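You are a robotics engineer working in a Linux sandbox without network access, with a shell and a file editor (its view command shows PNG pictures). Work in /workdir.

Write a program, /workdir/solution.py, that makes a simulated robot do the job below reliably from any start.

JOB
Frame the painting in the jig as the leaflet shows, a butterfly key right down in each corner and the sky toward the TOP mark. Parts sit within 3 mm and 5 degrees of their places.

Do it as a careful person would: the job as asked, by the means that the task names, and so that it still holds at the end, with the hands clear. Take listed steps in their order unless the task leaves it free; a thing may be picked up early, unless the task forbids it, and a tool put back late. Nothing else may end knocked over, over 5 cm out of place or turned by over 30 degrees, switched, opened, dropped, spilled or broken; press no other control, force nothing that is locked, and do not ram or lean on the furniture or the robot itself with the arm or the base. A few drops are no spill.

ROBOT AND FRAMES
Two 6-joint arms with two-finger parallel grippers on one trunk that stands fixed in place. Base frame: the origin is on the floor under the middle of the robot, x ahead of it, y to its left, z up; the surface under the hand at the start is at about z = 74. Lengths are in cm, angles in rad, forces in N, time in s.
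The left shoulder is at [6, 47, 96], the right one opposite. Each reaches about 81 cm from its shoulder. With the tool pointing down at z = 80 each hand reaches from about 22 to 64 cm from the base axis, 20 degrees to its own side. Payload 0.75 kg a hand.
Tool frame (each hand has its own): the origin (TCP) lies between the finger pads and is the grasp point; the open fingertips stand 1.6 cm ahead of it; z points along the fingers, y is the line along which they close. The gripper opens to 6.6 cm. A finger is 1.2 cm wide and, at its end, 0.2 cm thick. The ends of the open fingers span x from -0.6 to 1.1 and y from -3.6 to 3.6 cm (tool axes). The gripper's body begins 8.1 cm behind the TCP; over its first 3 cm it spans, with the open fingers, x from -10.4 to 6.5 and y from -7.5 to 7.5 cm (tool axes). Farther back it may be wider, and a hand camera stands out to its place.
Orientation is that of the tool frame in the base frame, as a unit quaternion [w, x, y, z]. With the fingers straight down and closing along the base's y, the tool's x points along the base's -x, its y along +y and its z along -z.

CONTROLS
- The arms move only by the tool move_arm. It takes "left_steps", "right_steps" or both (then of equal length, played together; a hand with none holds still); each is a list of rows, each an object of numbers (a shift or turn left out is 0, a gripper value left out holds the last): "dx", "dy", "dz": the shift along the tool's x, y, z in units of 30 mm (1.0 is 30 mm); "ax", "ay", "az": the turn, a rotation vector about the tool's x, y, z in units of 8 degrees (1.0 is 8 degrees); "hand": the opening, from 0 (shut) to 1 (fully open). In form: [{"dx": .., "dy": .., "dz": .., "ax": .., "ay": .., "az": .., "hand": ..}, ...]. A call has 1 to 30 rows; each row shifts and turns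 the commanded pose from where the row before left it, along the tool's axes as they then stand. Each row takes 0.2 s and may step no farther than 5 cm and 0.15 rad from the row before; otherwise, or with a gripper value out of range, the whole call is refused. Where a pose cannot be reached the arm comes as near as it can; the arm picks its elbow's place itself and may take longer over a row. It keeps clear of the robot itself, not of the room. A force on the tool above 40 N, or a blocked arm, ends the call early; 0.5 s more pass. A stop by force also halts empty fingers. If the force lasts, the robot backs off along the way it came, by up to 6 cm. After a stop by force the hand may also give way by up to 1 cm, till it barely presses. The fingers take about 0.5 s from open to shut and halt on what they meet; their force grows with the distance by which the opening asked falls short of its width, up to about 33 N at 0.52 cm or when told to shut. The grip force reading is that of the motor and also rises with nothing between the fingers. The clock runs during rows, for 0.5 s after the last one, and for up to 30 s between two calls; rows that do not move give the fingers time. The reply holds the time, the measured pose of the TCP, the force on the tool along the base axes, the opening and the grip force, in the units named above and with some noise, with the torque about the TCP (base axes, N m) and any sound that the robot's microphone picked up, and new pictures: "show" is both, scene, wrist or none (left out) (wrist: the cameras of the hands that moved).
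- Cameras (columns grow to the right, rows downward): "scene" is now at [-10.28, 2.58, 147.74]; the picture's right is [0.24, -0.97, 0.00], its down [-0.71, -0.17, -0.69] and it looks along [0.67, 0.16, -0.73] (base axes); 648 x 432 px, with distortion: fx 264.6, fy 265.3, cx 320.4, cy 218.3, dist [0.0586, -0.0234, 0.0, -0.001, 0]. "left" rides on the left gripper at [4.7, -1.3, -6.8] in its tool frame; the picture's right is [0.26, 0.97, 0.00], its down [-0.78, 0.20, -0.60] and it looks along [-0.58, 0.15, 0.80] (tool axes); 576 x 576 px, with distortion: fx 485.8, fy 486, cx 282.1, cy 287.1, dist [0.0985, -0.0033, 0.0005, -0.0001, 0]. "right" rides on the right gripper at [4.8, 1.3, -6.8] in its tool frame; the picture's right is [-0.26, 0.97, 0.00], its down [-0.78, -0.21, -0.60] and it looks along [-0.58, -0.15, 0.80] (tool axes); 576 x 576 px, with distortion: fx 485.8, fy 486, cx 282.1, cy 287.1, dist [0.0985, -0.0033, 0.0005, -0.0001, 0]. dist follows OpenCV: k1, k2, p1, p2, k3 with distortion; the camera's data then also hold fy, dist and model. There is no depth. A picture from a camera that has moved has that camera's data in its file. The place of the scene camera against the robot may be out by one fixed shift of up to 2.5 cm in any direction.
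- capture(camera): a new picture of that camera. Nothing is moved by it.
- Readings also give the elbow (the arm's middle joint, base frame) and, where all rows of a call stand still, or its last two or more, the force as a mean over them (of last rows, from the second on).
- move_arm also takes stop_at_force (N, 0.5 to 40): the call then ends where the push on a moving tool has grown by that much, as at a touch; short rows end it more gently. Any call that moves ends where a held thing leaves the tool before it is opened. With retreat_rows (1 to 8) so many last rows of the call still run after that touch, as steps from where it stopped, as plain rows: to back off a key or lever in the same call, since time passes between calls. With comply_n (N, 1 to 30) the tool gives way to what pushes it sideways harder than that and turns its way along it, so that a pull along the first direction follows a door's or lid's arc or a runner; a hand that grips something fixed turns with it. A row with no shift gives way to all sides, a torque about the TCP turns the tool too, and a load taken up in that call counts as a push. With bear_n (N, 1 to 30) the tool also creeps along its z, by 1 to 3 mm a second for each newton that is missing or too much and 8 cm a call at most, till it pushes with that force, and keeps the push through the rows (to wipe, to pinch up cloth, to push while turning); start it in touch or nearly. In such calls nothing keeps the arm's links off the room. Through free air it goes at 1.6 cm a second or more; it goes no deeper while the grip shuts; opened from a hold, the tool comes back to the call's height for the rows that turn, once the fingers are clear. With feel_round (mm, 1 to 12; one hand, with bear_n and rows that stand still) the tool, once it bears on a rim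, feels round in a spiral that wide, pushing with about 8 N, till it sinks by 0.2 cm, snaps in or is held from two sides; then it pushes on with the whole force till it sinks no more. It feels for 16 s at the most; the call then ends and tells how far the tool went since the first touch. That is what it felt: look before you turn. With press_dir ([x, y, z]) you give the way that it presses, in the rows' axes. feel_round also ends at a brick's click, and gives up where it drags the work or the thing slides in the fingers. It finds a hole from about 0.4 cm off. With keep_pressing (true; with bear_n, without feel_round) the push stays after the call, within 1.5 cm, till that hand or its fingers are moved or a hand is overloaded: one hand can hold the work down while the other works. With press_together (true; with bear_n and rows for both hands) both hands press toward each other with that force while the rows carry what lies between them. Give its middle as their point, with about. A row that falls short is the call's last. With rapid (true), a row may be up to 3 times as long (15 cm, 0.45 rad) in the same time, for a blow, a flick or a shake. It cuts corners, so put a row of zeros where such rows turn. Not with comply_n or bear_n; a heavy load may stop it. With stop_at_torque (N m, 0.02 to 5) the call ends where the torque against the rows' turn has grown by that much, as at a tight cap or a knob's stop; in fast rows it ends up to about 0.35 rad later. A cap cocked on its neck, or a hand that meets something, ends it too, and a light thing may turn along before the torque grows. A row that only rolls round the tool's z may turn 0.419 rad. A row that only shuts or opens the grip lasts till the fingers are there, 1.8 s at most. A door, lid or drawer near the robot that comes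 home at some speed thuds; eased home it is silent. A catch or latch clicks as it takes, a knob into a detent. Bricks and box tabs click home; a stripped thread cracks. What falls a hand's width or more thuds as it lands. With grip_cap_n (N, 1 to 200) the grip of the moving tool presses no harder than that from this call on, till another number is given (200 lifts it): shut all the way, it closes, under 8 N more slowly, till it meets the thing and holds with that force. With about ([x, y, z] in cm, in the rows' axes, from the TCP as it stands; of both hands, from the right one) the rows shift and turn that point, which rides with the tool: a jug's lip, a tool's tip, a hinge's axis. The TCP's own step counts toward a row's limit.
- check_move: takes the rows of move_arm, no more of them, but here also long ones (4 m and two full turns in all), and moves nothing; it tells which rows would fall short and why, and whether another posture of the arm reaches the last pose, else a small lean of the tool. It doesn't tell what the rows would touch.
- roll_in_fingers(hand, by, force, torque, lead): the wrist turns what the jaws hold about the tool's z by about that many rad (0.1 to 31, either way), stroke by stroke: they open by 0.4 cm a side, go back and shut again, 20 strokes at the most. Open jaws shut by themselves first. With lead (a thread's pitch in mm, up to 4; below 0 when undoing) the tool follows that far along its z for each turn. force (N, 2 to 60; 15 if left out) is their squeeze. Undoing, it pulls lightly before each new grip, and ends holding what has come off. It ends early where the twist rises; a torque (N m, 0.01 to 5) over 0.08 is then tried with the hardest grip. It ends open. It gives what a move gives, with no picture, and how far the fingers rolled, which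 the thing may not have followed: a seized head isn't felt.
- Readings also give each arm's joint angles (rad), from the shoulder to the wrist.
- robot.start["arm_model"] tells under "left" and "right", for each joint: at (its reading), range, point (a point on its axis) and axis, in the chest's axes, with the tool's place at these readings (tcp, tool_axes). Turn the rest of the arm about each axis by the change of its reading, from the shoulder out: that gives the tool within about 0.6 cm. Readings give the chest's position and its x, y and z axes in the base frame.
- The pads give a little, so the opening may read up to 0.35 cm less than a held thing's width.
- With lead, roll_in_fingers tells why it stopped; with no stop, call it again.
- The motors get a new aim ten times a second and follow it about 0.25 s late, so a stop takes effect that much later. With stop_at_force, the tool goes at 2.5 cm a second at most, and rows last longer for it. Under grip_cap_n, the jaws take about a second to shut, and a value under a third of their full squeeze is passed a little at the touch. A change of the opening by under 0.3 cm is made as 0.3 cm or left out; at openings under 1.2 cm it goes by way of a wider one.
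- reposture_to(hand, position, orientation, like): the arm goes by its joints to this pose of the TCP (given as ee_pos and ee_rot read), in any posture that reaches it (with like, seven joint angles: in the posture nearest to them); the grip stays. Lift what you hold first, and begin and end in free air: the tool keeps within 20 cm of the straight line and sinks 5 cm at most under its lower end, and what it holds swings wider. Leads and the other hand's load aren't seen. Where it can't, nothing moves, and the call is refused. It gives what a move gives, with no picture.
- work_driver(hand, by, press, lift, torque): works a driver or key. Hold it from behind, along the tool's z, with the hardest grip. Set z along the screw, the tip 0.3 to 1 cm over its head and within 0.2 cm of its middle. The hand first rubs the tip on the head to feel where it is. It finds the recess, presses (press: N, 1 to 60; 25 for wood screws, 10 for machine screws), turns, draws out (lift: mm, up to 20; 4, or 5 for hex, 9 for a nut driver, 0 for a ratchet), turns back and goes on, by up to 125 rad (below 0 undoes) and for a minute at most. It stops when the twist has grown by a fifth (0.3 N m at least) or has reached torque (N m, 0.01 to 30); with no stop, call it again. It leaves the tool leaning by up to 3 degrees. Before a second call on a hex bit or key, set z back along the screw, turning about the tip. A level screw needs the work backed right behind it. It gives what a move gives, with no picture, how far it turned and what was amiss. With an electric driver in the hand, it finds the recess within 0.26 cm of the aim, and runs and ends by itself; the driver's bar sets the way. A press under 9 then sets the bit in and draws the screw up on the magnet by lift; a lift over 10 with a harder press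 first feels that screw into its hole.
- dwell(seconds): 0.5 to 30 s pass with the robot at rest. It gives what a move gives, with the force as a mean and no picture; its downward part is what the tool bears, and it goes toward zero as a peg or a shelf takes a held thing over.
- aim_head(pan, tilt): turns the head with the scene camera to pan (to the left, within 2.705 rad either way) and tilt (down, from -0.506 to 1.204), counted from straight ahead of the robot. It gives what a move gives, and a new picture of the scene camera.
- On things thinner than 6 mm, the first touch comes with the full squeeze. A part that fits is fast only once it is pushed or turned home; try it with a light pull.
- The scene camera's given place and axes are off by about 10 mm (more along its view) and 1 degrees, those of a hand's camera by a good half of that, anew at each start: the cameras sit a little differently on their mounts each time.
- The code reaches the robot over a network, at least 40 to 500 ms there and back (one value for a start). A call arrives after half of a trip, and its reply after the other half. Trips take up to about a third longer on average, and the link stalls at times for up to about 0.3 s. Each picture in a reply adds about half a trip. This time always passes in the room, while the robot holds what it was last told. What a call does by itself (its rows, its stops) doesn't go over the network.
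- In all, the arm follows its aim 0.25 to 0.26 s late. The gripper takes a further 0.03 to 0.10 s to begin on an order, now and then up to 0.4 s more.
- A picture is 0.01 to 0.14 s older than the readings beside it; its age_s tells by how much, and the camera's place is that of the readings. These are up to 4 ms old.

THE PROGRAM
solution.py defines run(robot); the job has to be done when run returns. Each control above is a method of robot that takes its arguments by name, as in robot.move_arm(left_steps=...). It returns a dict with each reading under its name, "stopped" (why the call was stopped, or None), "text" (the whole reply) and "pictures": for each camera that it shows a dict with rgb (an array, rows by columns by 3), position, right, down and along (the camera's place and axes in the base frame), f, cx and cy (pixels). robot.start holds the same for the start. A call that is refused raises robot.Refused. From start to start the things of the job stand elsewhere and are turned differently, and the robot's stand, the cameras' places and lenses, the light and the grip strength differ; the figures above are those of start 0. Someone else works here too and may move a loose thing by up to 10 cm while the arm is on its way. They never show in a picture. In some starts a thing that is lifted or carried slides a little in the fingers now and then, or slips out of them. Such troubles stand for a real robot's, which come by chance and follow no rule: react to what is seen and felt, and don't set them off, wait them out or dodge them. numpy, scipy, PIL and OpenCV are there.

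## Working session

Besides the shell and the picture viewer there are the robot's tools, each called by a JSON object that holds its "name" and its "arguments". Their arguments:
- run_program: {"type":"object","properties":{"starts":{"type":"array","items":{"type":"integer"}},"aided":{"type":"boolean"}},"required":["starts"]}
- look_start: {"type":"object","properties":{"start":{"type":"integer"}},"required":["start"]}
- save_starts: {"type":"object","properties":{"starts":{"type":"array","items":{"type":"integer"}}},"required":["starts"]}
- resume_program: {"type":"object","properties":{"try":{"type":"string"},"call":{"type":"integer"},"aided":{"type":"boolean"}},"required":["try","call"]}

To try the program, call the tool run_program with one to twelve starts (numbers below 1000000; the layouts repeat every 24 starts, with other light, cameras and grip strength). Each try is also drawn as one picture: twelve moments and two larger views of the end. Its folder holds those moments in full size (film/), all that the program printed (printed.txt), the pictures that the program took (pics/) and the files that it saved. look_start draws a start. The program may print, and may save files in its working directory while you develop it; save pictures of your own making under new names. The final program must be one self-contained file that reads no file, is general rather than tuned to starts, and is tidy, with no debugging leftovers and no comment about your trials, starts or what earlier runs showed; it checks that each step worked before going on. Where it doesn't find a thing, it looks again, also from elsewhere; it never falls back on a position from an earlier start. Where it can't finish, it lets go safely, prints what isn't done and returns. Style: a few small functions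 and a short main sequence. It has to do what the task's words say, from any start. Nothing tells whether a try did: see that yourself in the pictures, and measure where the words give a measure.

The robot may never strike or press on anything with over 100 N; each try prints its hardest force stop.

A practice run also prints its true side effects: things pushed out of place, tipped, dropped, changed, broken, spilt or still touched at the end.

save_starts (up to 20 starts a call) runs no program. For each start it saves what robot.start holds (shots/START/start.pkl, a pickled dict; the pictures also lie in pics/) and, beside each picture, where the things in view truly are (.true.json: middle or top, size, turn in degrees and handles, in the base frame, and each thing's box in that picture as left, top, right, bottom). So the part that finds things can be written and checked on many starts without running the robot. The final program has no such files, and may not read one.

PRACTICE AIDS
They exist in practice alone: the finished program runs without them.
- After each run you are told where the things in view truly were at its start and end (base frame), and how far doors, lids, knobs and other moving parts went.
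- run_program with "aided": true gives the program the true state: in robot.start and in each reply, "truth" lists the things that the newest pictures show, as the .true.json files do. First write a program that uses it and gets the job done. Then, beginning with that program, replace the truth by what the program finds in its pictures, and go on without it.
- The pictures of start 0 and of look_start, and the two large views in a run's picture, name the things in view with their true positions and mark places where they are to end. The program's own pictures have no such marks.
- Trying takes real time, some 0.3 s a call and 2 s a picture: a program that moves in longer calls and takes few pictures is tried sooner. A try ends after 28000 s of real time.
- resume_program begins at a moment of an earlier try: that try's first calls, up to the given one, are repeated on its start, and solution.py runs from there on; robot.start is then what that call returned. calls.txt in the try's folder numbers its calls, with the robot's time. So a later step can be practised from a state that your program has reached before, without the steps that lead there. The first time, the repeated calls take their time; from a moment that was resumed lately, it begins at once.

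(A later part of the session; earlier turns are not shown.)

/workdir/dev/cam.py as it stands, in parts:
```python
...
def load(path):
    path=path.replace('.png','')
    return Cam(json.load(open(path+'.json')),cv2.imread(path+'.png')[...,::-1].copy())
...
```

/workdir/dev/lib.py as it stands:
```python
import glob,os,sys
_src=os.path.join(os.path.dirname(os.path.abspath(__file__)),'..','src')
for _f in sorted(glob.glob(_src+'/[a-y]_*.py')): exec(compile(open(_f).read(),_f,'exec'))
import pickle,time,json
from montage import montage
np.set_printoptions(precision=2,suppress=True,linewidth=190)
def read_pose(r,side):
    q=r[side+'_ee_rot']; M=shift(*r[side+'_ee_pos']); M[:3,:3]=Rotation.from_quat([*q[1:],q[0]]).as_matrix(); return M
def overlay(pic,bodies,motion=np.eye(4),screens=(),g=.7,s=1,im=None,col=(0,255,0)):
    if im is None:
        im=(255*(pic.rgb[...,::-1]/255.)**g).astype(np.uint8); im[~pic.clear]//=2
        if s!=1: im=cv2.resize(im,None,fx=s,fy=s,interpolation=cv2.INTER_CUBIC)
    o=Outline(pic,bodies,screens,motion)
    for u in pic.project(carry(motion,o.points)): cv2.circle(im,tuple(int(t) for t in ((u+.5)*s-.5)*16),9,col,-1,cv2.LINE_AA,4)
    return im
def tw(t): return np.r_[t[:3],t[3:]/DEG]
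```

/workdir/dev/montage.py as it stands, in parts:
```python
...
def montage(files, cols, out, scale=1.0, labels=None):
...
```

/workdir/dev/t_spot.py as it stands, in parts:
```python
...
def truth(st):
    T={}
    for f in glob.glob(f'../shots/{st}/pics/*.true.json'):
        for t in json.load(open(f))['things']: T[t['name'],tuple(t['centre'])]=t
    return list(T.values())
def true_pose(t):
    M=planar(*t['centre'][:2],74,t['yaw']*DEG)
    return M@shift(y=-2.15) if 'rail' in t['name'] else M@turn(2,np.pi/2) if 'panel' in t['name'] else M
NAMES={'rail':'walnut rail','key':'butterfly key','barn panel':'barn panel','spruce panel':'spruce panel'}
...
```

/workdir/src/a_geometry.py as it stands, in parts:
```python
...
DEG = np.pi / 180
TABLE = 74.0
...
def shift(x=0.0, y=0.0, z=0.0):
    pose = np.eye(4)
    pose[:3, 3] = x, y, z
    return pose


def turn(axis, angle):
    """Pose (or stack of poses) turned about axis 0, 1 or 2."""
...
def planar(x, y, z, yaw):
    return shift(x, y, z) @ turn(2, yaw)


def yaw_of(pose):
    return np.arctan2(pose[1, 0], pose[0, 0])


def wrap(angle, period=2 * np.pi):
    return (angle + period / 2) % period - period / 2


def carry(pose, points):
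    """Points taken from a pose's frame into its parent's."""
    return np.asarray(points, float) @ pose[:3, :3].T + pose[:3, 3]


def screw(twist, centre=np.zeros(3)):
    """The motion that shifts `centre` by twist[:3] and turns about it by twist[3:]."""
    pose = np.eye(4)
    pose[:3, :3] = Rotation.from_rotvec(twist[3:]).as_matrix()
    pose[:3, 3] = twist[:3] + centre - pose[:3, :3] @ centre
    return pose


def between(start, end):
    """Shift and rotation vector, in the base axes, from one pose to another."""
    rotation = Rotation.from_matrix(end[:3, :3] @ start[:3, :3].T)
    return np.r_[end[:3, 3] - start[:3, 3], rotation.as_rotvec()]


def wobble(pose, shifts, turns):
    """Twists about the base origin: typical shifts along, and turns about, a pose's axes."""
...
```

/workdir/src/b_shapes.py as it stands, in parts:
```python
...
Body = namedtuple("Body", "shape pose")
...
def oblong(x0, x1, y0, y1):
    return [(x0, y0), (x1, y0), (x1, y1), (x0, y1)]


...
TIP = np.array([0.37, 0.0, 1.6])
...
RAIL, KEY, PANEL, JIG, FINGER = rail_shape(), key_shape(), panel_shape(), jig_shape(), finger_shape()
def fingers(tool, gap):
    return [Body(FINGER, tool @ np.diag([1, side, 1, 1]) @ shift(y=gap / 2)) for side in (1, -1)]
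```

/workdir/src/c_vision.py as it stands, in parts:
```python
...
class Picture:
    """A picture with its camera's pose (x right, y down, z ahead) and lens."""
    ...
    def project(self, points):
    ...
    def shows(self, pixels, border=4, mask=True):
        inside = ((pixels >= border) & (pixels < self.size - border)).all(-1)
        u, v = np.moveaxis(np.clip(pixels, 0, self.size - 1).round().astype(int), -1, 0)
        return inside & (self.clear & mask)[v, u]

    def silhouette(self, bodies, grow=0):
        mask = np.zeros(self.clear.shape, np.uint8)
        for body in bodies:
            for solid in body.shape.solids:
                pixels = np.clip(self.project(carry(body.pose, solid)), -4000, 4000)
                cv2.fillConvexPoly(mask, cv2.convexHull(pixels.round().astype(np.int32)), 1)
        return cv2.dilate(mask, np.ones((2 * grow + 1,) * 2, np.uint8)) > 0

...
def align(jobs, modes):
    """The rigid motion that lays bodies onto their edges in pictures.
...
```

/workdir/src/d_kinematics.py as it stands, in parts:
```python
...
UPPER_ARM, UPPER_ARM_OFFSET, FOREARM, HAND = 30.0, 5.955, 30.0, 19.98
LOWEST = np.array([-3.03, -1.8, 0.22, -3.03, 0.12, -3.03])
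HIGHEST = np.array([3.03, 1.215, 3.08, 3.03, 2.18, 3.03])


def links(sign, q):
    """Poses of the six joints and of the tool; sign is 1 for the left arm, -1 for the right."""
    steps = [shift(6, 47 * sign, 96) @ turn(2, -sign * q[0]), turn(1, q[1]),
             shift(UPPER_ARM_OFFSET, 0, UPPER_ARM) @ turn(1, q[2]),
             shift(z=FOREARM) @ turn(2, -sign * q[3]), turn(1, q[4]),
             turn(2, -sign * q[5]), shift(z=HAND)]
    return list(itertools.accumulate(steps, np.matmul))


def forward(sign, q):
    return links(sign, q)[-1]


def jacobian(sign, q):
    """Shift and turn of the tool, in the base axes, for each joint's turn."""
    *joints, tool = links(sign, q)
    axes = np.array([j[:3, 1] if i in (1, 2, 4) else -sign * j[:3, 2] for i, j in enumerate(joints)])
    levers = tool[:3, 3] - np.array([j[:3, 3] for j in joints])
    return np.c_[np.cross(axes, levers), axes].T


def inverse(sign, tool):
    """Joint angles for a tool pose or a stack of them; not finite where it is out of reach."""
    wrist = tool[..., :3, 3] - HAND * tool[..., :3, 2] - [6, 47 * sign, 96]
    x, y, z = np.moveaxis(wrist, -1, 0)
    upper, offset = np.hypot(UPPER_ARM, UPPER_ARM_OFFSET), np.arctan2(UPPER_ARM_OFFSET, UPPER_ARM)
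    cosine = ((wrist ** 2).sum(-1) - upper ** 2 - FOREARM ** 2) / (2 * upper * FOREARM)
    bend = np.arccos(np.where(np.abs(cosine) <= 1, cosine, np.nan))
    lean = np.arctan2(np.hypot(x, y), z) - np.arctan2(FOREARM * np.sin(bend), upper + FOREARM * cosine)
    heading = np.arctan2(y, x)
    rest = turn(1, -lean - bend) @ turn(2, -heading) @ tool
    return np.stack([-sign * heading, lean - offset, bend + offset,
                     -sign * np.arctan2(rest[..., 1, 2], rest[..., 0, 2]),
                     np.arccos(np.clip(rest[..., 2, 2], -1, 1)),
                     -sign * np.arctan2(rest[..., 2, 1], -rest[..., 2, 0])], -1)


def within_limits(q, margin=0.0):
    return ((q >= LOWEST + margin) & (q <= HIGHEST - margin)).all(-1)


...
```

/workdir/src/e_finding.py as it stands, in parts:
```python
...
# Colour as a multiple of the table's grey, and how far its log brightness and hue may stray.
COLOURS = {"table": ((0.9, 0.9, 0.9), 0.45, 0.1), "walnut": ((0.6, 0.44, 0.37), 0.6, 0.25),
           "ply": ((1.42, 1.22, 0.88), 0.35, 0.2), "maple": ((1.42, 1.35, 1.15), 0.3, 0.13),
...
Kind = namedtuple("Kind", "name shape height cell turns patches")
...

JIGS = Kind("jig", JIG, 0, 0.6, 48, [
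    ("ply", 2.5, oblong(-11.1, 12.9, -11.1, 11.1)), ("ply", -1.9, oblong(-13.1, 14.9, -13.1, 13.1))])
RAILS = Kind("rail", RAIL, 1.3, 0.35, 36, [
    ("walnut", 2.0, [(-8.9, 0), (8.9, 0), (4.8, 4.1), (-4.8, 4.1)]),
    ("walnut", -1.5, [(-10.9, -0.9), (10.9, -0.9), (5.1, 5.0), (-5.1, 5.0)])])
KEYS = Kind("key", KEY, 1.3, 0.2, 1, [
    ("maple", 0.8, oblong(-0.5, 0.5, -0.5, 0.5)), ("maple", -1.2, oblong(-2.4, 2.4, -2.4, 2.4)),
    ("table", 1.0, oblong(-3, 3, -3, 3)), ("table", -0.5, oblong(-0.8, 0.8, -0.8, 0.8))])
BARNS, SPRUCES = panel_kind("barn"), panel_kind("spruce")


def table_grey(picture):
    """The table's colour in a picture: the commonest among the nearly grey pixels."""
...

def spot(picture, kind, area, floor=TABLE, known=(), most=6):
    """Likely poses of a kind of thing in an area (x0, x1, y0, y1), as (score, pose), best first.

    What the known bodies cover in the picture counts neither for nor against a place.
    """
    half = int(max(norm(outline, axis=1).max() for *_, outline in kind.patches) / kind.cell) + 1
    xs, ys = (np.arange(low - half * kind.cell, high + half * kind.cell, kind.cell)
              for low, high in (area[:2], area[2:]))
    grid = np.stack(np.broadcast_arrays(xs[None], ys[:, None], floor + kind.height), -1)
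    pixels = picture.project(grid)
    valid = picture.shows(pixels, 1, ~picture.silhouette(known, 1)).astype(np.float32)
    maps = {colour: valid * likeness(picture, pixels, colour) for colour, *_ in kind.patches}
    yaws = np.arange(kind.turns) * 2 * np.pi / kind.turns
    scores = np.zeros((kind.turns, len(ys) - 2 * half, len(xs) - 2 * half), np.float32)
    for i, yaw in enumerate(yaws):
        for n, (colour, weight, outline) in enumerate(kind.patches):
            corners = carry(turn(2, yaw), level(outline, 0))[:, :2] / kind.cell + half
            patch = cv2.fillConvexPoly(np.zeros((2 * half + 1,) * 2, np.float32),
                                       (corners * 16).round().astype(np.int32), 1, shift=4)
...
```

```bash
cd /workdir && python3 - <<'E'
s=open('src/d_kinematics.py').read()
s=s.replace("LOWEST = np.array([-3.03, -1.8, 0.22, -3.03, 0.12, -3.03])\nHIGHEST = np.array([3.03, 1.215, 3.08, 3.03, 2.18, 3.03])",
"LOWEST = np.array([-3.03, -1.8, 0.33, -3.03, 0.15, -3.035])\nHIGHEST = np.array([3.03, 1.215, 3.08, 3.03, 2.18, 3.035])\nMASSES = ((1, 0.8, (2, 0, 20.6)), (2, 0.32, (0, 0, 10.5)), (3, 0.41, (0, 0, -4.9)),\n          (4, 0.115, (0, 0, 4.7)), (5, 0.84, (-1, 0, 11)))")
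a=s.index('def jacobian'); b=s.index('def inverse')
s=s[:a]+'''def jacobian(sign, q, point=np.zeros(3)):
    """Shift of a point of the tool and turn of the tool, in the base axes, for each joint's turn."""
    *joints, tool = links(sign, q)
    axes = np.array([j[:3, 1] if i in (1, 2, 4) else -sign * j[:3, 2] for i, j in enumerate(joints)])
    levers = carry(tool, point) - np.array([j[:3, 3] for j in joints])
    return np.c_[np.cross(axes, levers), axes].T


def weight_torques(sign, q):
    """Torque of the arm's own weight on each joint, in N m."""
    *joints, tool = links(sign, q)
    torques = np.zeros(6)
    for link, mass, centre in MASSES:
        lift = jacobian(sign, q, carry(inv(tool) @ joints[link], centre))[2]
        torques[:link + 1] -= 0.0981 * mass * lift[:link + 1]
    return torques


'''+s[b:]
s=s.replace('''def links(sign, q):
    """Poses of the six joints and of the tool; sign is 1 for the left arm, -1 for the right."""
''','''def links(sign, q):
    """Poses of the six joints and of the tool; sign is 1 for the left arm, -1 for the right."""
    q = np.moveaxis(q, -1, 0)
''')
open('src/d_kinematics.py','w').write(s)
E
cat > src/f_arm.py <<'E'
# ---------------------------------------------------------------- the arms

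OPEN = 6.6
DROOP = np.array([0, 2.3, 2.7, 8, 7, 0]) * 1e-3       # rad that a joint gives for each N m of weight
STICK = np.array([3, 10.5, 8, 3.8, 2.8, 6.3]) * 1e-3  # rad by which friction holds a joint back
STIFFNESS = np.array([43, 265, 227, 10, 37, 10])      # N m for each rad
USUAL_WEIGHT = np.array([0, 8.5, 4, 0, 0, 0])
# What the readings miss, by its usual size: each joint's zero, its give under weight, the shoulder's
# place, the tool's place on the wrist, and a part for each joint that passes with the posture.
ZERO, GIVE, SHOULDER, WRIST, PASSING = slice(6), slice(6, 12), slice(12, 15), slice(15, 21), slice(21, 27)
ERRORS = np.r_[np.full(6, 1.6 * DEG), np.array([0, 0.15, 0.4, 1, 1, 0]) * DEG, 0.6, 0.6, 0.3,
               np.full(3, 0.15), np.full(3, 0.3 * DEG), np.array([0.08, 0.08, 0.1, 0.2, 0.2, 0.2]) * DEG]


class Trouble(Exception):
    """A step did not work out."""


class Arm:
    """One arm with its camera. It learns from pictures where its tool truly is."""

    def __init__(self, robot, side):
        self.robot, self.side, self.sign = robot, side, 1 if side == "left" else -1
        self.error, self.doubt = np.zeros(len(ERRORS)), np.diag(ERRORS ** 2)
        self.q = np.delete(robot.start[side + "_joint angles"], 2)
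        self.read(robot.start)
        self.aim = self.q - DROOP * weight_torques(self.sign, self.q)
        self.heading = np.zeros(6)
        self.mount = inv(forward(self.sign, self.q)) @ Picture(robot.start["pictures"][side]).pose
        self.held = self.grip = None

    def read(self, reply):
        q = np.delete(reply[self.side + "_joint angles"], 2)
        keep = np.ones(len(ERRORS))
        keep[PASSING] = np.exp(-norm(q - self.q) / 0.4 - 0.03)
        self.error = self.error * keep
        self.doubt = self.doubt * np.outer(keep, keep) + np.diag((1 - keep ** 2) * ERRORS ** 2)
        self.q, self.gap = q, reply[self.side + "_finger_gap"]
        self.force = np.array(reply[self.side + "_contact_force"])

    # ---- where the tool truly is

    def tool(self, q=None, error=None):
        q, e = self.q if q is None else q, self.error if error is None else error
        q = q + e[ZERO] + e[PASSING] + e[GIVE] * (weight_torques(self.sign, q) - USUAL_WEIGHT)
        return shift(*e[SHOULDER]) @ forward(self.sign, q) @ screw(e[WRIST])

    def rough_joints(self, tools):
        e = self.error
        return inverse(self.sign, shift(*-e[SHOULDER]) @ tools @ inv(screw(e[WRIST]))) - e[ZERO]

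    def joints(self, tool):
        """The readings at which the tool truly has a pose."""
        q = self.rough_joints(tool) - self.error[PASSING]
        if np.isfinite(q).all():
            q = q - self.error[GIVE] * (weight_torques(self.sign, q) - USUAL_WEIGHT)
        if not within_limits(q):
            raise Trouble(f"the {self.side} hand cannot reach there")
        return q

    def sensitivity(self):
        """The tool's twist about the base origin for each of the errors."""
        tool = self.tool()
        steps = [twist_of(tool, self.tool(error=self.error + 1e-5 * e)) for e in np.eye(len(ERRORS))]
        return np.array(steps).T * 1e5

    def modes(self):
        """Twists by which the tool may be off."""
        slopes, floor = self.sensitivity(), wobble(self.tool(), 0.05, 0.2 * DEG)
        return np.linalg.cholesky(2 * slopes @ self.doubt @ slopes.T + floor.T @ floor).T

    def learn(self, fit, loose=np.zeros((0, 6))):
        """Take in a fit to this hand's picture. Along the loose modes the things may be off, not the hand."""
        weight = fit.weight / (1 + fit.count / 25)
        pull = loose @ weight
        weight = weight - pull.T @ np.linalg.solve(pull @ loose.T + np.eye(len(loose)), pull)
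        slopes, tool = self.sensitivity(), self.tool()
        gain = self.doubt @ slopes.T @ np.linalg.solve(
            np.eye(6) + weight @ slopes @ self.doubt @ slopes.T, weight)
        self.error = self.error + gain @ twist_of(tool, inv(fit.motion) @ tool)
        self.doubt = self.doubt - gain @ slopes @ self.doubt
        self.doubt = (self.doubt + self.doubt.T) / 2

    # ---- moving

    def send(self, aims, gap=None, show="none"):
        """Command these joint angles, one a row."""
        poses = forward(self.sign, np.array([self.aim, *aims]))
        rows = []
        for step in inv(poses[:-1]) @ poses[1:]:
            values = np.r_[step[:3, 3] / 3, Rotation.from_matrix(step[:3, :3]).as_rotvec() / (8 * DEG)]
            rows.append(dict(zip(("dx", "dy", "dz", "ax", "ay", "az"), values.tolist())))
        if gap is not None:
            rows[0]["hand"] = float(np.clip(gap / OPEN, 0, 1))
        for first in range(0, len(rows), 30):
            try:
                reply = self.robot.move_arm(**{self.side + "_steps": rows[first:first + 30]}, show=show)
            except self.robot.Refused as refusal:
                raise Trouble(f"a move was refused: {refusal}") from None
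            self.read(reply)
            self.aim = aims[first:first + 30][-1]
            if reply["stopped"] or "short by" in reply["text"]:
                self.regain()
                raise Trouble(f"the {self.side} arm was stopped: {reply['stopped'] or 'out of reach'}")
        return reply

    def regain(self):
        """Make the commanded pose known again, where the arm stands."""
        self.aim, self.heading = self.q - DROOP * weight_torques(self.sign, self.q), np.zeros(6)
        pose = forward(self.sign, self.aim)
        try:
            self.read(self.robot.reposture_to(
                hand=self.side, position=pose[:3, 3].tolist(), like=np.insert(self.aim, 2, 0).tolist(),
                orientation=np.roll(Rotation.from_matrix(pose[:3, :3]).as_quat(), 1).tolist()))
        except self.robot.Refused:
            pass

    def follow(self, waypoints, stride=4.0, gap=None):
        """Go through joint readings in rows of `stride` cm, leading each joint by its droop and friction."""
        aims, last = [self.aim], self.q
        for q in waypoints:
            self.heading = np.where(np.abs(q - last) > 0.002, np.sign(q - last), self.heading)
            lead = self.heading * STICK - DROOP * weight_torques(self.sign, q)
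            aims += spaced(self.sign, aims[-1], last + lead, 4.0)
            aims += spaced(self.sign, aims[-1], q + lead, stride)
            last = q
        self.send(aims[1:] + aims[-1:], gap)

    def settle(self, q, within=0.06, tries=5):
        """Close the last gap to these readings, joint by joint."""
        for _ in range(tries):
            slopes, miss = jacobian(self.sign, q, TIP), q - self.q
            if norm(slopes[:3] @ miss) < within and norm(slopes[3:] @ miss) < 8 * within * DEG:
                break
            way = np.sign(miss) * (np.abs(miss) > 0.001)
            slack = way * STICK - (self.aim - self.q + DROOP * weight_torques(self.sign, self.q))
            step = np.abs(way) * miss + np.where(way == self.heading, 0, 0.75 * slack * np.abs(way))
            self.heading = np.where(way == 0, self.heading, way)
            aims = spaced(self.sign, self.aim, self.aim + step, 1.0)
            self.send(aims + aims[-1:])

    def slide(self, tool, stride=1.0, within=0.06, gap=None):
        """Take the tool in a straight line to a pose."""
        start = self.tool()
        twist = between(start, tool)
        count = 1 + int(norm(twist[:3]) / 2)
        path = [self.joints(screw(twist * (i + 1) / count, start[:3, 3]) @ start) for i in range(count)]
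        if norm(twist[:3]) > 0.25 or gap is not None:
            self.follow(path, stride, gap)
        self.settle(path[-1], within)

    def fingers_to(self, gap):
        self.send([self.aim] * 4, gap)

    def look(self):
        """A picture from this hand, with its fingers masked out."""
        picture = Picture(self.send([self.aim], show="wrist")["pictures"][self.side])
        return self.place_camera(picture)

    def place_camera(self, picture):
        tool = self.tool()
        picture.pose = tool @ self.mount
        picture.clear = ~picture.silhouette(fingers(tool, self.gap), 5)
        return picture

    def find_mount(self):
        """Measure how the camera sits on the gripper, from the fingers that it shows."""
        for gaps in ((3.5, OPEN), (2.5, 5, OPEN), (4.2, OPEN)):
            jobs = []
            for gap in gaps:
                self.fingers_to(gap)
                picture = self.look()
                picture.pose, picture.clear[:] = self.mount, True
                jobs.append((picture, fingers(np.eye(4), self.gap), []))
            fit = align(jobs, wobble(self.mount, 0.55, 0.5 * DEG))
            if fit.score > 0.6:
                break
        self.mount = inv(fit.motion) @ self.mount


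def twist_of(start, end):
    """The twist about the base origin that takes one pose to another near it."""
    step = between(start, end)
    return np.r_[step[:3] - np.cross(step[3:], start[:3, 3]), step[3:]]


def spaced(sign, start, end, stride):
    """Joint angles from start (left out) to end, close enough to each other for one row."""
    poses = forward(sign, start + np.outer(np.linspace(0, 1, 21), end - start))
    turns = Rotation.from_matrix(poses[:-1, :3, :3].transpose(0, 2, 1) @ poses[1:, :3, :3]).magnitude()
    count = 1 + int(20 * max(norm(np.diff(poses[:, :3, 3], axis=0), axis=1).max() / stride, turns.max() / 0.135))
    return list(start + np.outer(np.arange(1, count + 1) / count, end - start))


E
cd dev; cat > t_obst.py <<'E'
from t_spot import *
def obstacles(p,known):
    h,w=p.clear.shape
    pixels=np.stack(np.meshgrid(np.arange(w),np.arange(h)),-1)
    off=np.log((p.smooth+1)/table_grey(p)); mean=off.mean(-1); hue=norm(off-mean[...,None],axis=-1)
    g=norm(np.stack(np.gradient(cv2.GaussianBlur(mean,(0,0),.7))),axis=0)
    return mean,hue,g
ims=[]
for f in ('007_start1','007_start2','007_start3'):
    L=pickle.load(open(f'../runs/{f}/log.pkl','rb')); r=[r for r in L if r['tag']=='scene'][0]; p=Picture(r['pictures']['scene'])
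    m,h,g=obstacles(p,[])
    c=(slice(60,330),slice(130,560))
    ims+=[p.rgb[c][...,::-1].copy(),np.dstack([np.clip(h[c]*2000,0,255),np.clip(g[c]*6000,0,255),np.clip(m[c]*1200,0,255)]).astype(np.uint8)]
montage(ims,2,'m.png',1.8)
E
python3 t_obst.py
```

```text
(no output)
```

View /workdir/dev/m.png

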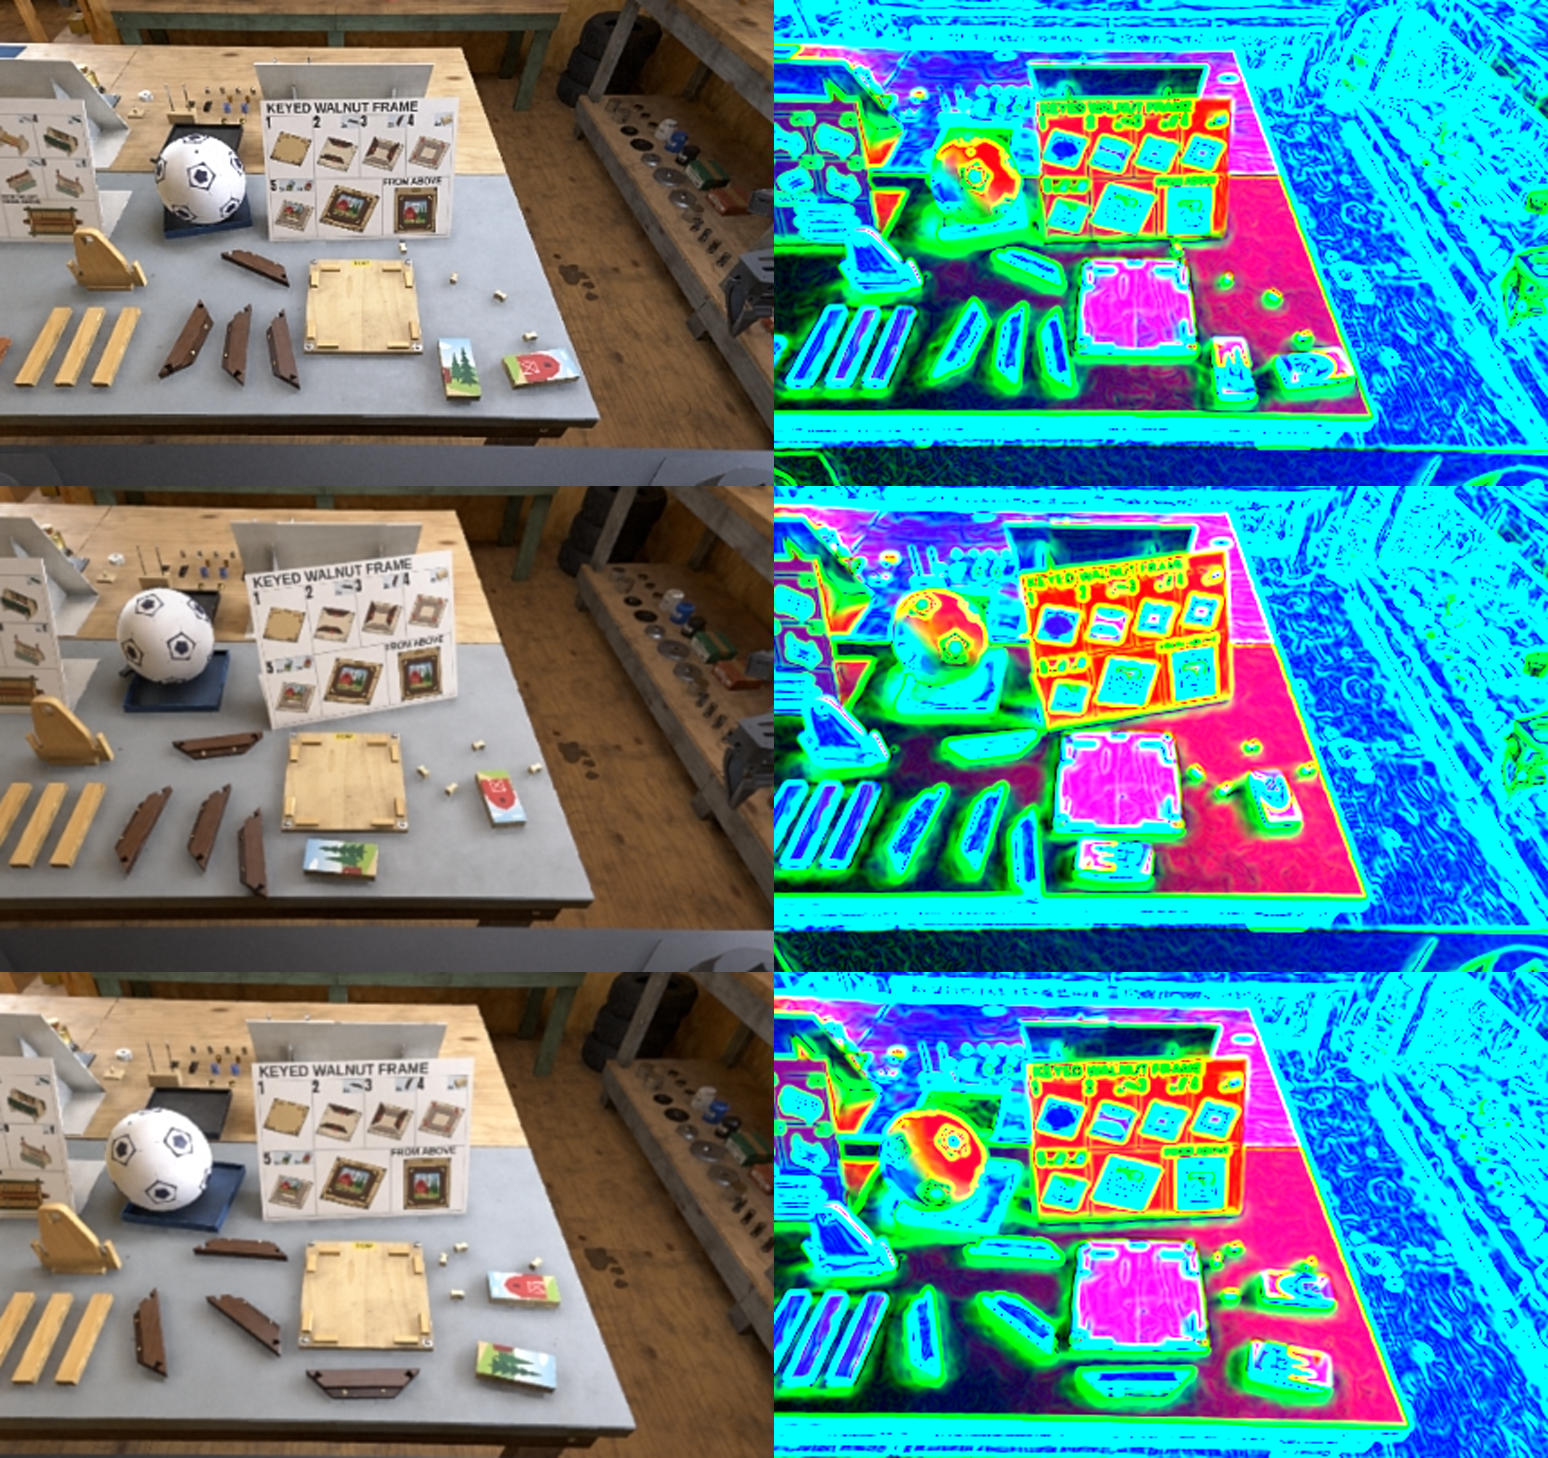

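```bash
cd /workdir && cat > src/g_bench.py <<'E'
# ---------------------------------------------------------------- what is on the bench

CELL = 0.25
CORNER = np.array([0.0, -70.0])
GRID = np.stack(np.meshgrid(np.arange(0, 100, CELL), np.arange(-70, 70, CELL)), -1)
WORKTOP = (22, 82, -52, 56)


class Part:
    """A loose thing. `doubt` is how far off its pose may be, in cm."""

    def __init__(self, kind, pose, doubt):
        self.kind, self.shape, self.pose, self.doubt = kind, kind.shape, pose, doubt


def disc(radius):
    return cv2.getStructuringElement(cv2.MORPH_ELLIPSE, (2 * int(round(radius)) + 1,) * 2)


def bare_table(picture):
    """Mask of the pixels that show nothing but the table, lit or shaded."""
    off = np.log((picture.smooth + 1) / table_grey(picture))
    light = off.mean(-1)
    rough = norm(np.gradient(cv2.GaussianBlur(light, (0, 0), 0.7)), axis=0)
    grey = (norm(off - light[..., None], axis=-1) < 0.1) & (light > -0.7)
    v, u = np.indices(light.shape)
    terms = np.stack([u * 0 + 1, u, v], -1)
    plain = grey & (rough < 0.008) & (np.abs(light) < 0.25)
    for _ in range(3):
        excess = light - terms @ np.linalg.lstsq(terms[plain], light[plain], rcond=None)[0]
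        plain &= np.abs(excess) < 0.08
    return grey & (excess < 0.12) & (rough < 0.06)


def survey_obstacles(picture, known):
    """Heights of whatever else stands on the table, and the table's extent, over the grid.

    A thing is taken to reach as high as the picture shows no table behind the line up from its foot.
    """
    def at(mask, z):
        pixels = picture.project(np.dstack([GRID[::2, ::2], np.full(GRID[::2, ::2].shape[:2], z)]))
        return cv2.remap(mask, pixels.astype(np.float32), None, cv2.INTER_NEAREST)

    free = cv2.morphologyEx((bare_table(picture) | picture.silhouette(known, 4)).astype(np.uint8),
                            cv2.MORPH_OPEN, disc(2))
    _, labels, sizes, _ = cv2.connectedComponentsWithStats(at(free, TABLE))
    top = cv2.convexHull(cv2.findNonZero((labels == 1 + sizes[1:, 4].argmax()).astype(np.uint8)))
    extent = cv2.fillConvexPoly(np.zeros(labels.shape, np.uint8), top, 1)
    solid = cv2.morphologyEx(1 - free, cv2.MORPH_OPEN, disc(2))
    standing, heights = cv2.erode(extent, disc(3)), np.zeros(extent.shape, np.float32)
    for z in np.arange(0, 28, 1.0):
        standing &= at(solid, TABLE + z)
        heights += standing
    heights, extent = (cv2.resize(m, GRID.shape[1::-1], interpolation=cv2.INTER_NEAREST)
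                       for m in (heights, extent))
    heights[GRID[..., 0] < 22] = 4
    heights[norm(np.abs(GRID) - [6, 47], axis=-1) < 13] = 22
    return TABLE + cv2.dilate(heights, disc(0.8 / CELL)), extent > 0


def lookup(table, points):
    u, v = np.moveaxis(np.nan_to_num((points[..., :2] - CORNER) / CELL).round().astype(int), -1, 0)
    return table[np.clip(v, 0, table.shape[0] - 1), np.clip(u, 0, table.shape[1] - 1)]


def raised(heights, bodies, margin):
    """A height map with some bodies added, each grown sideways by the margin."""
    layer = np.zeros_like(heights)
    solids = [carry(body.pose, solid) for body in bodies for solid in body.shape.solids]
    for solid in sorted(solids, key=lambda s: s[:, 2].max()):
        corners = ((solid[:, :2] - CORNER) / CELL * 16).round().astype(np.int32)
        cv2.fillConvexPoly(layer, cv2.convexHull(corners), solid[:, 2].max(), shift=4)
    return np.maximum(heights, cv2.dilate(layer, disc(margin / CELL)))


E
cd dev; cat > t_obst.py <<'E'
from t_spot import *
ims=[]
for f in ('007_start1','007_start2','007_start3'):
    L=pickle.load(open(f'../runs/{f}/log.pkl','rb')); r=[r for r in L if r['tag']=='scene'][0]; p=Picture(r['pictures']['scene'])
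    s,J=spot(p,JIGS,(30,65,-25,25),75.2,most=1)[0]
    J=max([(f.score,f.motion@P) for P in [planar(*J[:3,3]+[dx,0,0],0) for dx in (0,-1.8)] for f in [align([(p,[Body(JIG,P)],[])],wobble(P,[1,1,0],[0,0,2*DEG]))]],key=lambda a:a[0])[1]
    known=[Body(JIG,J)]
    for k,n in ((RAILS,4),(BARNS,1),(SPRUCES,1),(KEYS,4)):
        F=spot(p,k,WORKTOP,known=known,most=n+3); print(k.name,[(round(float(s),2),P[:2,3].round().tolist()) for s,P in F])
        known+=[Body(k.shape,P) for s,P in F[:n]]
    t=time.time(); H,ext=survey_obstacles(p,known); H=raised(H,known,0); print(time.time()-t)
    im=cv2.applyColorMap(np.clip(np.sqrt(H-74)*50,0,255).astype(np.uint8),cv2.COLORMAP_TURBO); im[~ext]//=2
    ims.append(np.ascontiguousarray(im.transpose(1,0,2)[::-1,::-1]))
montage(ims,3,'m.png',1)
E
python3 t_obst.py
```

```text
rail [(0.83, [40.0, 30.0]), (0.77, [39.0, 18.0]), (0.75, [57.0, 19.0]), (0.63, [38.0, 9.0]), (0.59, [77.0, -2.0]), (0.58, [39.0, -41.0]), (0.57, [68.0, -41.0])]
barn panel [(0.89, [34.0, -34.0]), (0.46, [34.0, -20.0]), (0.42, [30.0, -34.0]), (0.42, [36.0, -25.0])]
spruce panel [(0.77, [34.0, -21.0]), (0.38, [32.0, -14.0]), (0.36, [33.0, -26.0]), (0.35, [36.0, -16.0])]
key [(0.85, [64.0, -13.0]), (0.81, [55.0, -23.0]), (0.74, [59.0, 43.0]), (0.69, [54.0, 40.0]), (0.69, [41.0, -34.0]), (0.65, [47.0, 42.0]), (0.63, [51.0, -31.0])]
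0.09577059745788574
rail [(0.81, [40.0, 33.0]), (0.79, [41.0, 22.0]), (0.77, [35.0, 14.0]), (0.67, [62.0, 25.0]), (0.53, [82.0, -13.0]), (0.49, [64.0, 24.0]), (0.49, [80.0, -3.0])]
barn panel [(0.8, [47.0, -29.0]), (0.46, [80.0, 1.0]), (0.46, [81.0, -14.0]), (0.42, [35.0, -41.0])]
spruce panel [(0.74, [34.0, 0.0]), (0.44, [32.0, -8.0]), (0.39, [37.0, -9.0]), (0.35, [80.0, -22.0])]
key [(0.99, [49.0, -20.0]), (0.84, [53.0, -16.0]), (0.75, [63.0, 49.0]), (0.69, [60.0, -27.0]), (0.68, [57.0, 45.0]), (0.67, [50.0, 47.0]), (0.64, [54.0, -36.0])]
0.0988152027130127
rail [(0.76, [37.0, 29.0]), (0.76, [38.0, 17.0]), (0.7, [53.0, 19.0]), (0.55, [73.0, -2.0]), (0.54, [73.0, -13.0]), (0.47, [72.0, -7.0]), (0.45, [36.0, -41.0])]
barn panel [(0.79, [46.0, -31.0]), (0.45, [41.0, -30.0]), (0.45, [32.0, -27.0]), (0.42, [50.0, -33.0])]
spruce panel [(0.7, [30.0, -26.0]), (0.42, [30.0, -18.0]), (0.4, [36.0, -19.0]), (0.39, [26.0, -23.0])]
key [(0.84, [45.0, -19.0]), (0.75, [53.0, -18.0]), (0.7, [56.0, -22.0]), (0.7, [52.0, 40.0]), (0.68, [70.0, 37.0]), (0.65, [45.0, 33.0]), (0.63, [45.0, 42.0])]
0.10356545448303223
```

View /workdir/dev/m.png

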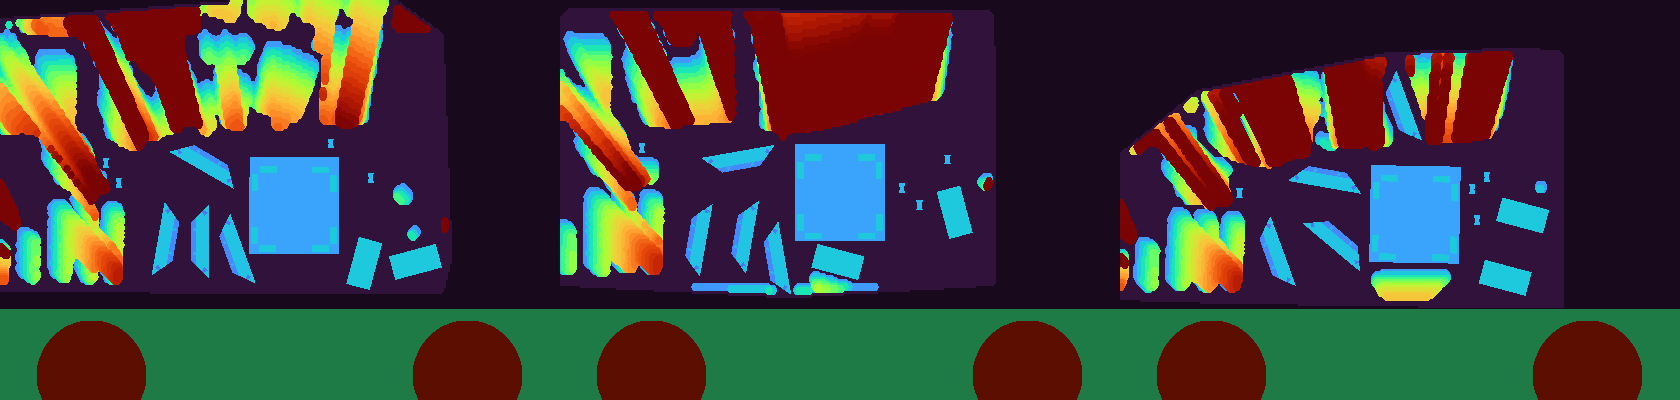

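```bash
cd /workdir/dev; python3 - <<'E'
from t_spot import *
L=pickle.load(open('../runs/007_start3/log.pkl','rb')); r=[r for r in L if r['tag']=='scene'][0]; p=Picture(r['pictures']['scene'])
g=table_grey(p); print(g)
print((p.smooth[258:284:3,322]/g).round(2).tolist())
print((p.smooth[214:226:2,280]/g).round(2).tolist())
# hand pictures: rails & keys
L=pickle.load(open('../runs/005_start12/log.pkl','rb'))
import collections
pts=[]
for st in range(0,24):
    r=pickle.load(open(f'../shots/{st}/start.pkl','rb'))
    for side in ('left','right'):
        p=Picture(r['pictures'][side]); p.clear=~p.silhouette(fingers(read_pose(r,side),6.6),60); g=table_grey(p)
        for t in json.load(open(glob.glob(f'../shots/{st}/pics/*{side}*.true.json')[0]))['things']:
            if 'box' not in t or t['name'] not in('walnut rail','butterfly key'): continue
            l,tp,rr,b=t['box']; c=(p.smooth[tp:b,l:rr][p.clear[tp:b,l:rr]]/g)
            if len(c)<150: continue
            w=np.log(c[:,0]/c[:,2]); c=c[w>np.percentile(w,50)*.0+.1]
            c=c[c.mean(1)<.9] if 'rail' in t['name'] else c[c.mean(1)>1.05]
            if len(c)>60: pts.append((t['name'],*np.median(c,0)))
for n in ('walnut rail','butterfly key'):
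    c=np.array([q[1:] for q in pts if q[0]==n]); l=np.log(c); 
    print(n,len(c),'lum',np.percentile(np.exp(l.mean(1)),[2,20,50,80,98]),'R/G',np.percentile(c[:,0]/c[:,1],[2,20,50,80,98]),'B/G',np.percentile(c[:,2]/c[:,1],[2,20,50,80,98]))
E
```

```text
[163.56 159.45 157.03]
[[1.49, 1.32, 1.02], [1.47, 1.29, 0.99], [1.45, 1.26, 0.96], [1.27, 1.12, 0.87], [0.7, 0.68, 0.63], [0.87, 0.9, 0.94], [0.96, 1.0, 1.05], [0.95, 0.95, 0.99], [0.79, 0.68, 0.66]]
[[0.7, 0.54, 0.45], [0.57, 0.43, 0.36], [0.31, 0.23, 0.2], [0.63, 0.63, 0.65], [0.83, 0.86, 0.9], [0.92, 0.96, 0.99]]
walnut rail 38 lum [0.25 0.39 0.47 0.52 0.59] R/G [1.14 1.23 1.34 1.41 1.43] B/G [0.69 0.75 0.81 0.86 0.94]
butterfly key 34 lum [1.23 1.27 1.31 1.38 1.42] R/G [1.02 1.07 1.09 1.11 1.12] B/G [0.8  0.81 0.83 0.84 0.85]
```

```bash
cd /workdir && python3 - <<'E'
s=open('src/e_finding.py').read()
a=s.index('COLOURS = '); b=s.index('Kind = ')
s=s[:a]+'''COLOURS = {"table": ((0.88, 0.88, 0.88), 0.42, 0.1), "walnut": ((0.6, 0.465, 0.4), 0.65, 0.22),
           "wood": ((1.43, 1.3, 1.06), 0.28, 0.17),
           "barn": ((1.33, 0.6, 0.6), 0.5, 0.45), "spruce": ((0.52, 0.74, 0.56), 0.55, 0.24),
           "lawn": ((1.08, 1.2, 0.7), 0.4, 0.25), "sky": ((1.17, 1.32, 1.45), 0.3, 0.15)}
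'''+s[b:]
a=s.index('JIGS = '); b=s.index('BARNS, ')
s=s[:a]+'''JIGS = Kind("jig", JIG, 0, 0.6, 48, [
    ("wood", 2.5, oblong(-11.1, 12.9, -11.1, 11.1)), ("wood", -1.9, oblong(-13.1, 14.9, -13.1, 13.1))])
RAILS = Kind("rail", RAIL, 1.3, 0.35, 36, [
    ("walnut", 1.8, [(-8.9, 0), (8.9, 0), (4.8, 4.1), (-4.8, 4.1)]),
    ("walnut", -1.5, [(-10.9, -0.9), (10.9, -0.9), (5.1, 5.0), (-5.1, 5.0)]),
    ("table", 0.5, oblong(-11, 11, -2.5, 6.5)), ("table", -0.3, oblong(-6, 6, 0.5, 3.5))])
KEYS = Kind("key", KEY, 1.3, 0.2, 1, [
    ("wood", 0.9, oblong(-0.5, 0.5, -0.5, 0.5)), ("wood", -1.6, oblong(-2.4, 2.4, -2.4, 2.4)),
    ("table", 1.0, oblong(-3, 3, -3, 3)), ("table", -0.5, oblong(-0.8, 0.8, -0.8, 0.8))])
'''+s[b:]
s=s.replace('def spot(picture, kind, area, floor=TABLE, known=(), most=6):','def spot(picture, kind, area, extent, known=(), floor=TABLE, most=6):')
s=s.replace("What the known bodies cover in the picture counts neither for nor against a place.","What lies outside the table's extent, or behind known bodies, counts neither way.")
s=s.replace("valid = picture.shows(pixels, 1, ~picture.silhouette(known, 1)).astype(np.float32)","valid = (picture.shows(pixels, 1, ~picture.silhouette(known, 1)) & lookup(extent, grid)).astype(np.float32)")
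open('src/e_finding.py','w').write(s)
s=open('src/g_bench.py').read()
a=s.index('def bare_table'); b=s.index('def lookup')
s=s[:a]+'''def bare_table(picture):
    """Mask of the pixels that show nothing but the table, lit or shaded."""
    off = np.log((picture.smooth + 1) / table_grey(picture))
    light = off.mean(-1)
    grey = (norm(off - light[..., None], axis=-1) < 0.11) & (light > -0.7)
    v, u = np.indices(light.shape)
    terms = np.stack([u * 0 + 1, u, v], -1)
    plain = grey & (norm(np.gradient(light), axis=0) < 0.008) & (np.abs(light) < 0.25)
    for _ in range(3):
        excess = light - terms @ np.linalg.lstsq(terms[plain], light[plain], rcond=None)[0]
        plain &= np.abs(excess) < 0.08
    return grey & (excess < 0.1)


def over_grid(picture, mask, z):
    """A mask of pixels, read at each point of the grid at some height."""
    pixels = picture.project(np.dstack([GRID, np.full(GRID.shape[:2], z)]))
    return cv2.remap(mask.astype(np.uint8), pixels.astype(np.float32), None, cv2.INTER_NEAREST)


def table_extent(picture):
    bare = cv2.morphologyEx(over_grid(picture, bare_table(picture), TABLE), cv2.MORPH_OPEN, disc(4))
    _, labels, stats, _ = cv2.connectedComponentsWithStats(bare)
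    large = np.flatnonzero(stats[1:, 4] > 0.1 * stats[1:, 4].max()) + 1
    hull = cv2.convexHull(cv2.findNonZero(np.isin(labels, large).astype(np.uint8)))
    return cv2.fillConvexPoly(np.zeros_like(bare), hull, 1) > 0


def obstacle_heights(picture, extent, known):
    """Heights of whatever else stands on the table.

    A thing is taken to reach as high as the picture shows no table behind the line up from its foot.
    """
    other = (~bare_table(picture) & ~picture.silhouette(known, 4)).astype(np.uint8)
    other = cv2.morphologyEx(cv2.morphologyEx(other, cv2.MORPH_CLOSE, disc(1)), cv2.MORPH_OPEN, disc(2))
    standing = cv2.erode(extent.astype(np.uint8), disc(2 / CELL))
    heights = np.zeros(extent.shape, np.float32)
    for z in np.arange(0, 28, 0.7):
        standing &= over_grid(picture, other, TABLE + z)
        heights += 0.7 * standing
    heights = cv2.morphologyEx(heights, cv2.MORPH_OPEN, disc(2))
    heights[GRID[..., 0] < 22] = 4
    heights[norm(np.abs(GRID) - [6, 47], axis=-1) < 13] = 22
    return TABLE + cv2.dilate(heights, disc(1 / CELL))


'''+s[b:]
open('src/g_bench.py','w').write(s)
E
cd dev; cat > t_obst.py <<'E'
from t_spot import *
ims=[]
P_=[(st,[r for r in pickle.load(open(f'../runs/007_start{st}/log.pkl','rb')) if r['tag']=='scene'][0]) for st in (1,2,3)]+[(st,pickle.load(open(f'../shots/{st}/start.pkl','rb'))) for st in range(24)]
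for st,r in P_:
    p=Picture(r['pictures']['scene']); ext=table_extent(p); tr=truth(st); out=[]
    s,J=spot(p,JIGS,(30,65,-25,25),ext,floor=75.2,most=1)[0]
    J=max([(f.score,f.motion@P) for P in [planar(*J[:3,3]+[dx,0,0],0) for dx in (0,-1.8)] for f in [align([(p,[Body(JIG,P)],[])],wobble(P,[1,1,0],[0,0,2*DEG]))]],key=lambda a:a[0])[1]
    known=[Body(JIG,J)]; d=pickle.load(open('jigs.pkl','rb'))[st]-J[:2,3]
    for k in (BARNS,SPRUCES,RAILS,KEYS):
        TP=[true_pose(t) for t in tr if t['name']==NAMES[k.name]]; o=''
        for s,P in spot(p,k,WORKTOP,ext,known,most=6 if k in(RAILS,KEYS) else 2):
            ok=any(norm((Q-P)[:2,3]-d)<3.2 and (k is KEYS or abs(wrap(yaw_of(P)-yaw_of(Q)))<.4) for Q in TP)
            o+=' %s%2d'%('+' if ok else '-',100*s)
            if ok or s>.7: known.append(Body(k.shape,P))
        out.append(k.name[0]+o)
    print(st,' |'.join(out))
    if len(ims)<6:
        H=raised(obstacle_heights(p,ext,known),known,0)
        im=cv2.applyColorMap(np.clip(np.sqrt(H-74)*50,0,255).astype(np.uint8),cv2.COLORMAP_TURBO); im[~ext]//=2
        ims.append(np.ascontiguousarray(im.transpose(1,0,2)[::-1,::-1]))
montage(ims[:3],3,'m.png',1)
E
python3 t_obst.py
```

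```text
1 b +88 -46 |s +76 -38 |r +95 +90 +88 +88 -62 -58 |k +72 -71 -70 -68 +66 -64
2 b +79 -46 |s +74 -43 |r +90 +90 +80 +68 -53 -52 |k +84 -76 -74 -73 +70 -68
3 b +79 -44 |s +69 -41 |r +91 +81 +81 +73 -56 -54 |k -75 -70 +69 -67 -67 -65
0 b +67 -49 |s +62 -42 |r +95 +91 -77 +67 +56 +50 |k -71 -69 -69 -66 +66 -59
1 b +85 -45 |s +71 -38 |r +94 +90 +89 +88 -56 -55 |k -71 -70 -70 -69 -66 -61
2 b +71 -47 |s +71 -42 |r +91 +90 +81 +64 -57 -50 |k -70 -70 -67 -63 -63 +61
3 b -71 -42 |s +65 -41 |r +91 +80 +79 +77 +52 -51 |k +80 -72 -71 -69 -69 -65
4 b +77 -44 |s +74 -43 |r +91 +74 +63 -59 +55 -53 |k -71 -69 -69 -67 -67 -67
5 b +74 -46 |s +61 -40 |r +97 +92 +71 +68 +57 +54 |k -74 -73 -69 -67 -65 -63
6 b +72 -44 |s +65 -45 |r +96 +91 +81 +76 +52 -52 |k -73 -72 -71 -69 -67 -66
7 b +78 -41 |s +65 -42 |r +94 +86 +83 +70 -61 -47 |k -78 -76 -74 -74 -73 -66
8 b +87 -45 |s +68 -44 |r +96 +95 +82 +65 -57 -54 |k -71 -68 -66 +63 +62 +61
9 b +75 -51 |s +68 -44 |r +94 +90 +84 +82 -54 -51 |k -71 -67 -66 -64 -64 -61
10 b +71 -44 |s +67 -40 |r +98 +81 +77 +77 +58 -56 |k -70 -69 -65 +60 -56 -56
11 b +69 -49 |s +59 -44 |r +92 +91 +86 +77 -54 -50 |k -80 -75 -67 -66 -65 -59
12 b +84 -45 |s +74 -43 |r +94 +89 +83 +70 -56 +54 |k +73 +71 +70 -67 -66 +59
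13 b +78 -45 |s +73 -49 |r +93 +91 +84 +77 -51 -50 |k -73 +71 -69 +68 -68 -68
14 b +81 -45 |s +71 -47 |r +96 +90 +86 +79 -54 -49 |k +77 -71 -69 -68 -68 -68
15 b +65 -53 |s +62 -44 |r +96 +91 +88 +75 -57 -57 |k -70 -69 -66 -64 -62 -50
16 b +80 -45 |s +70 -39 |r +99 +80 +77 +59 +56 +56 |k -72 -65 -64 -58 +53 -53
17 b +66 -50 |s +65 -44 |r +96 +96 +83 +68 -53 -51 |k -73 -70 -68 -68 -63 -62
18 b +74 -45 |s +71 -42 |r +93 +92 +70 -61 +57 +55 |k +83 -73 -73 -72 -69 -67
19 b +78 -44 |s +69 -46 |r +87 +87 +75 +72 -59 -52 |k -71 -70 -70 -69 -68 -68
20 b +82 -46 |s +69 -47 |r +89 +80 +73 -67 -60 -56 |k +101 +84 +81 -73 -69 -59
21 b +85 -45 |s +75 -45 |r +95 +88 +80 +74 -56 +55 |k +96 +82 +81 -72 -65 -64
22 b +67 -47 |s +67 -38 |r +100 +81 +81 +78 -47 -47 |k -74 -72 -65 -64 -63 -63
23 b +80 -48 |s +70 -42 |r +98 +93 +90 +59 -53 -52 |k -73 -69 -65 -61 -60 -57
```

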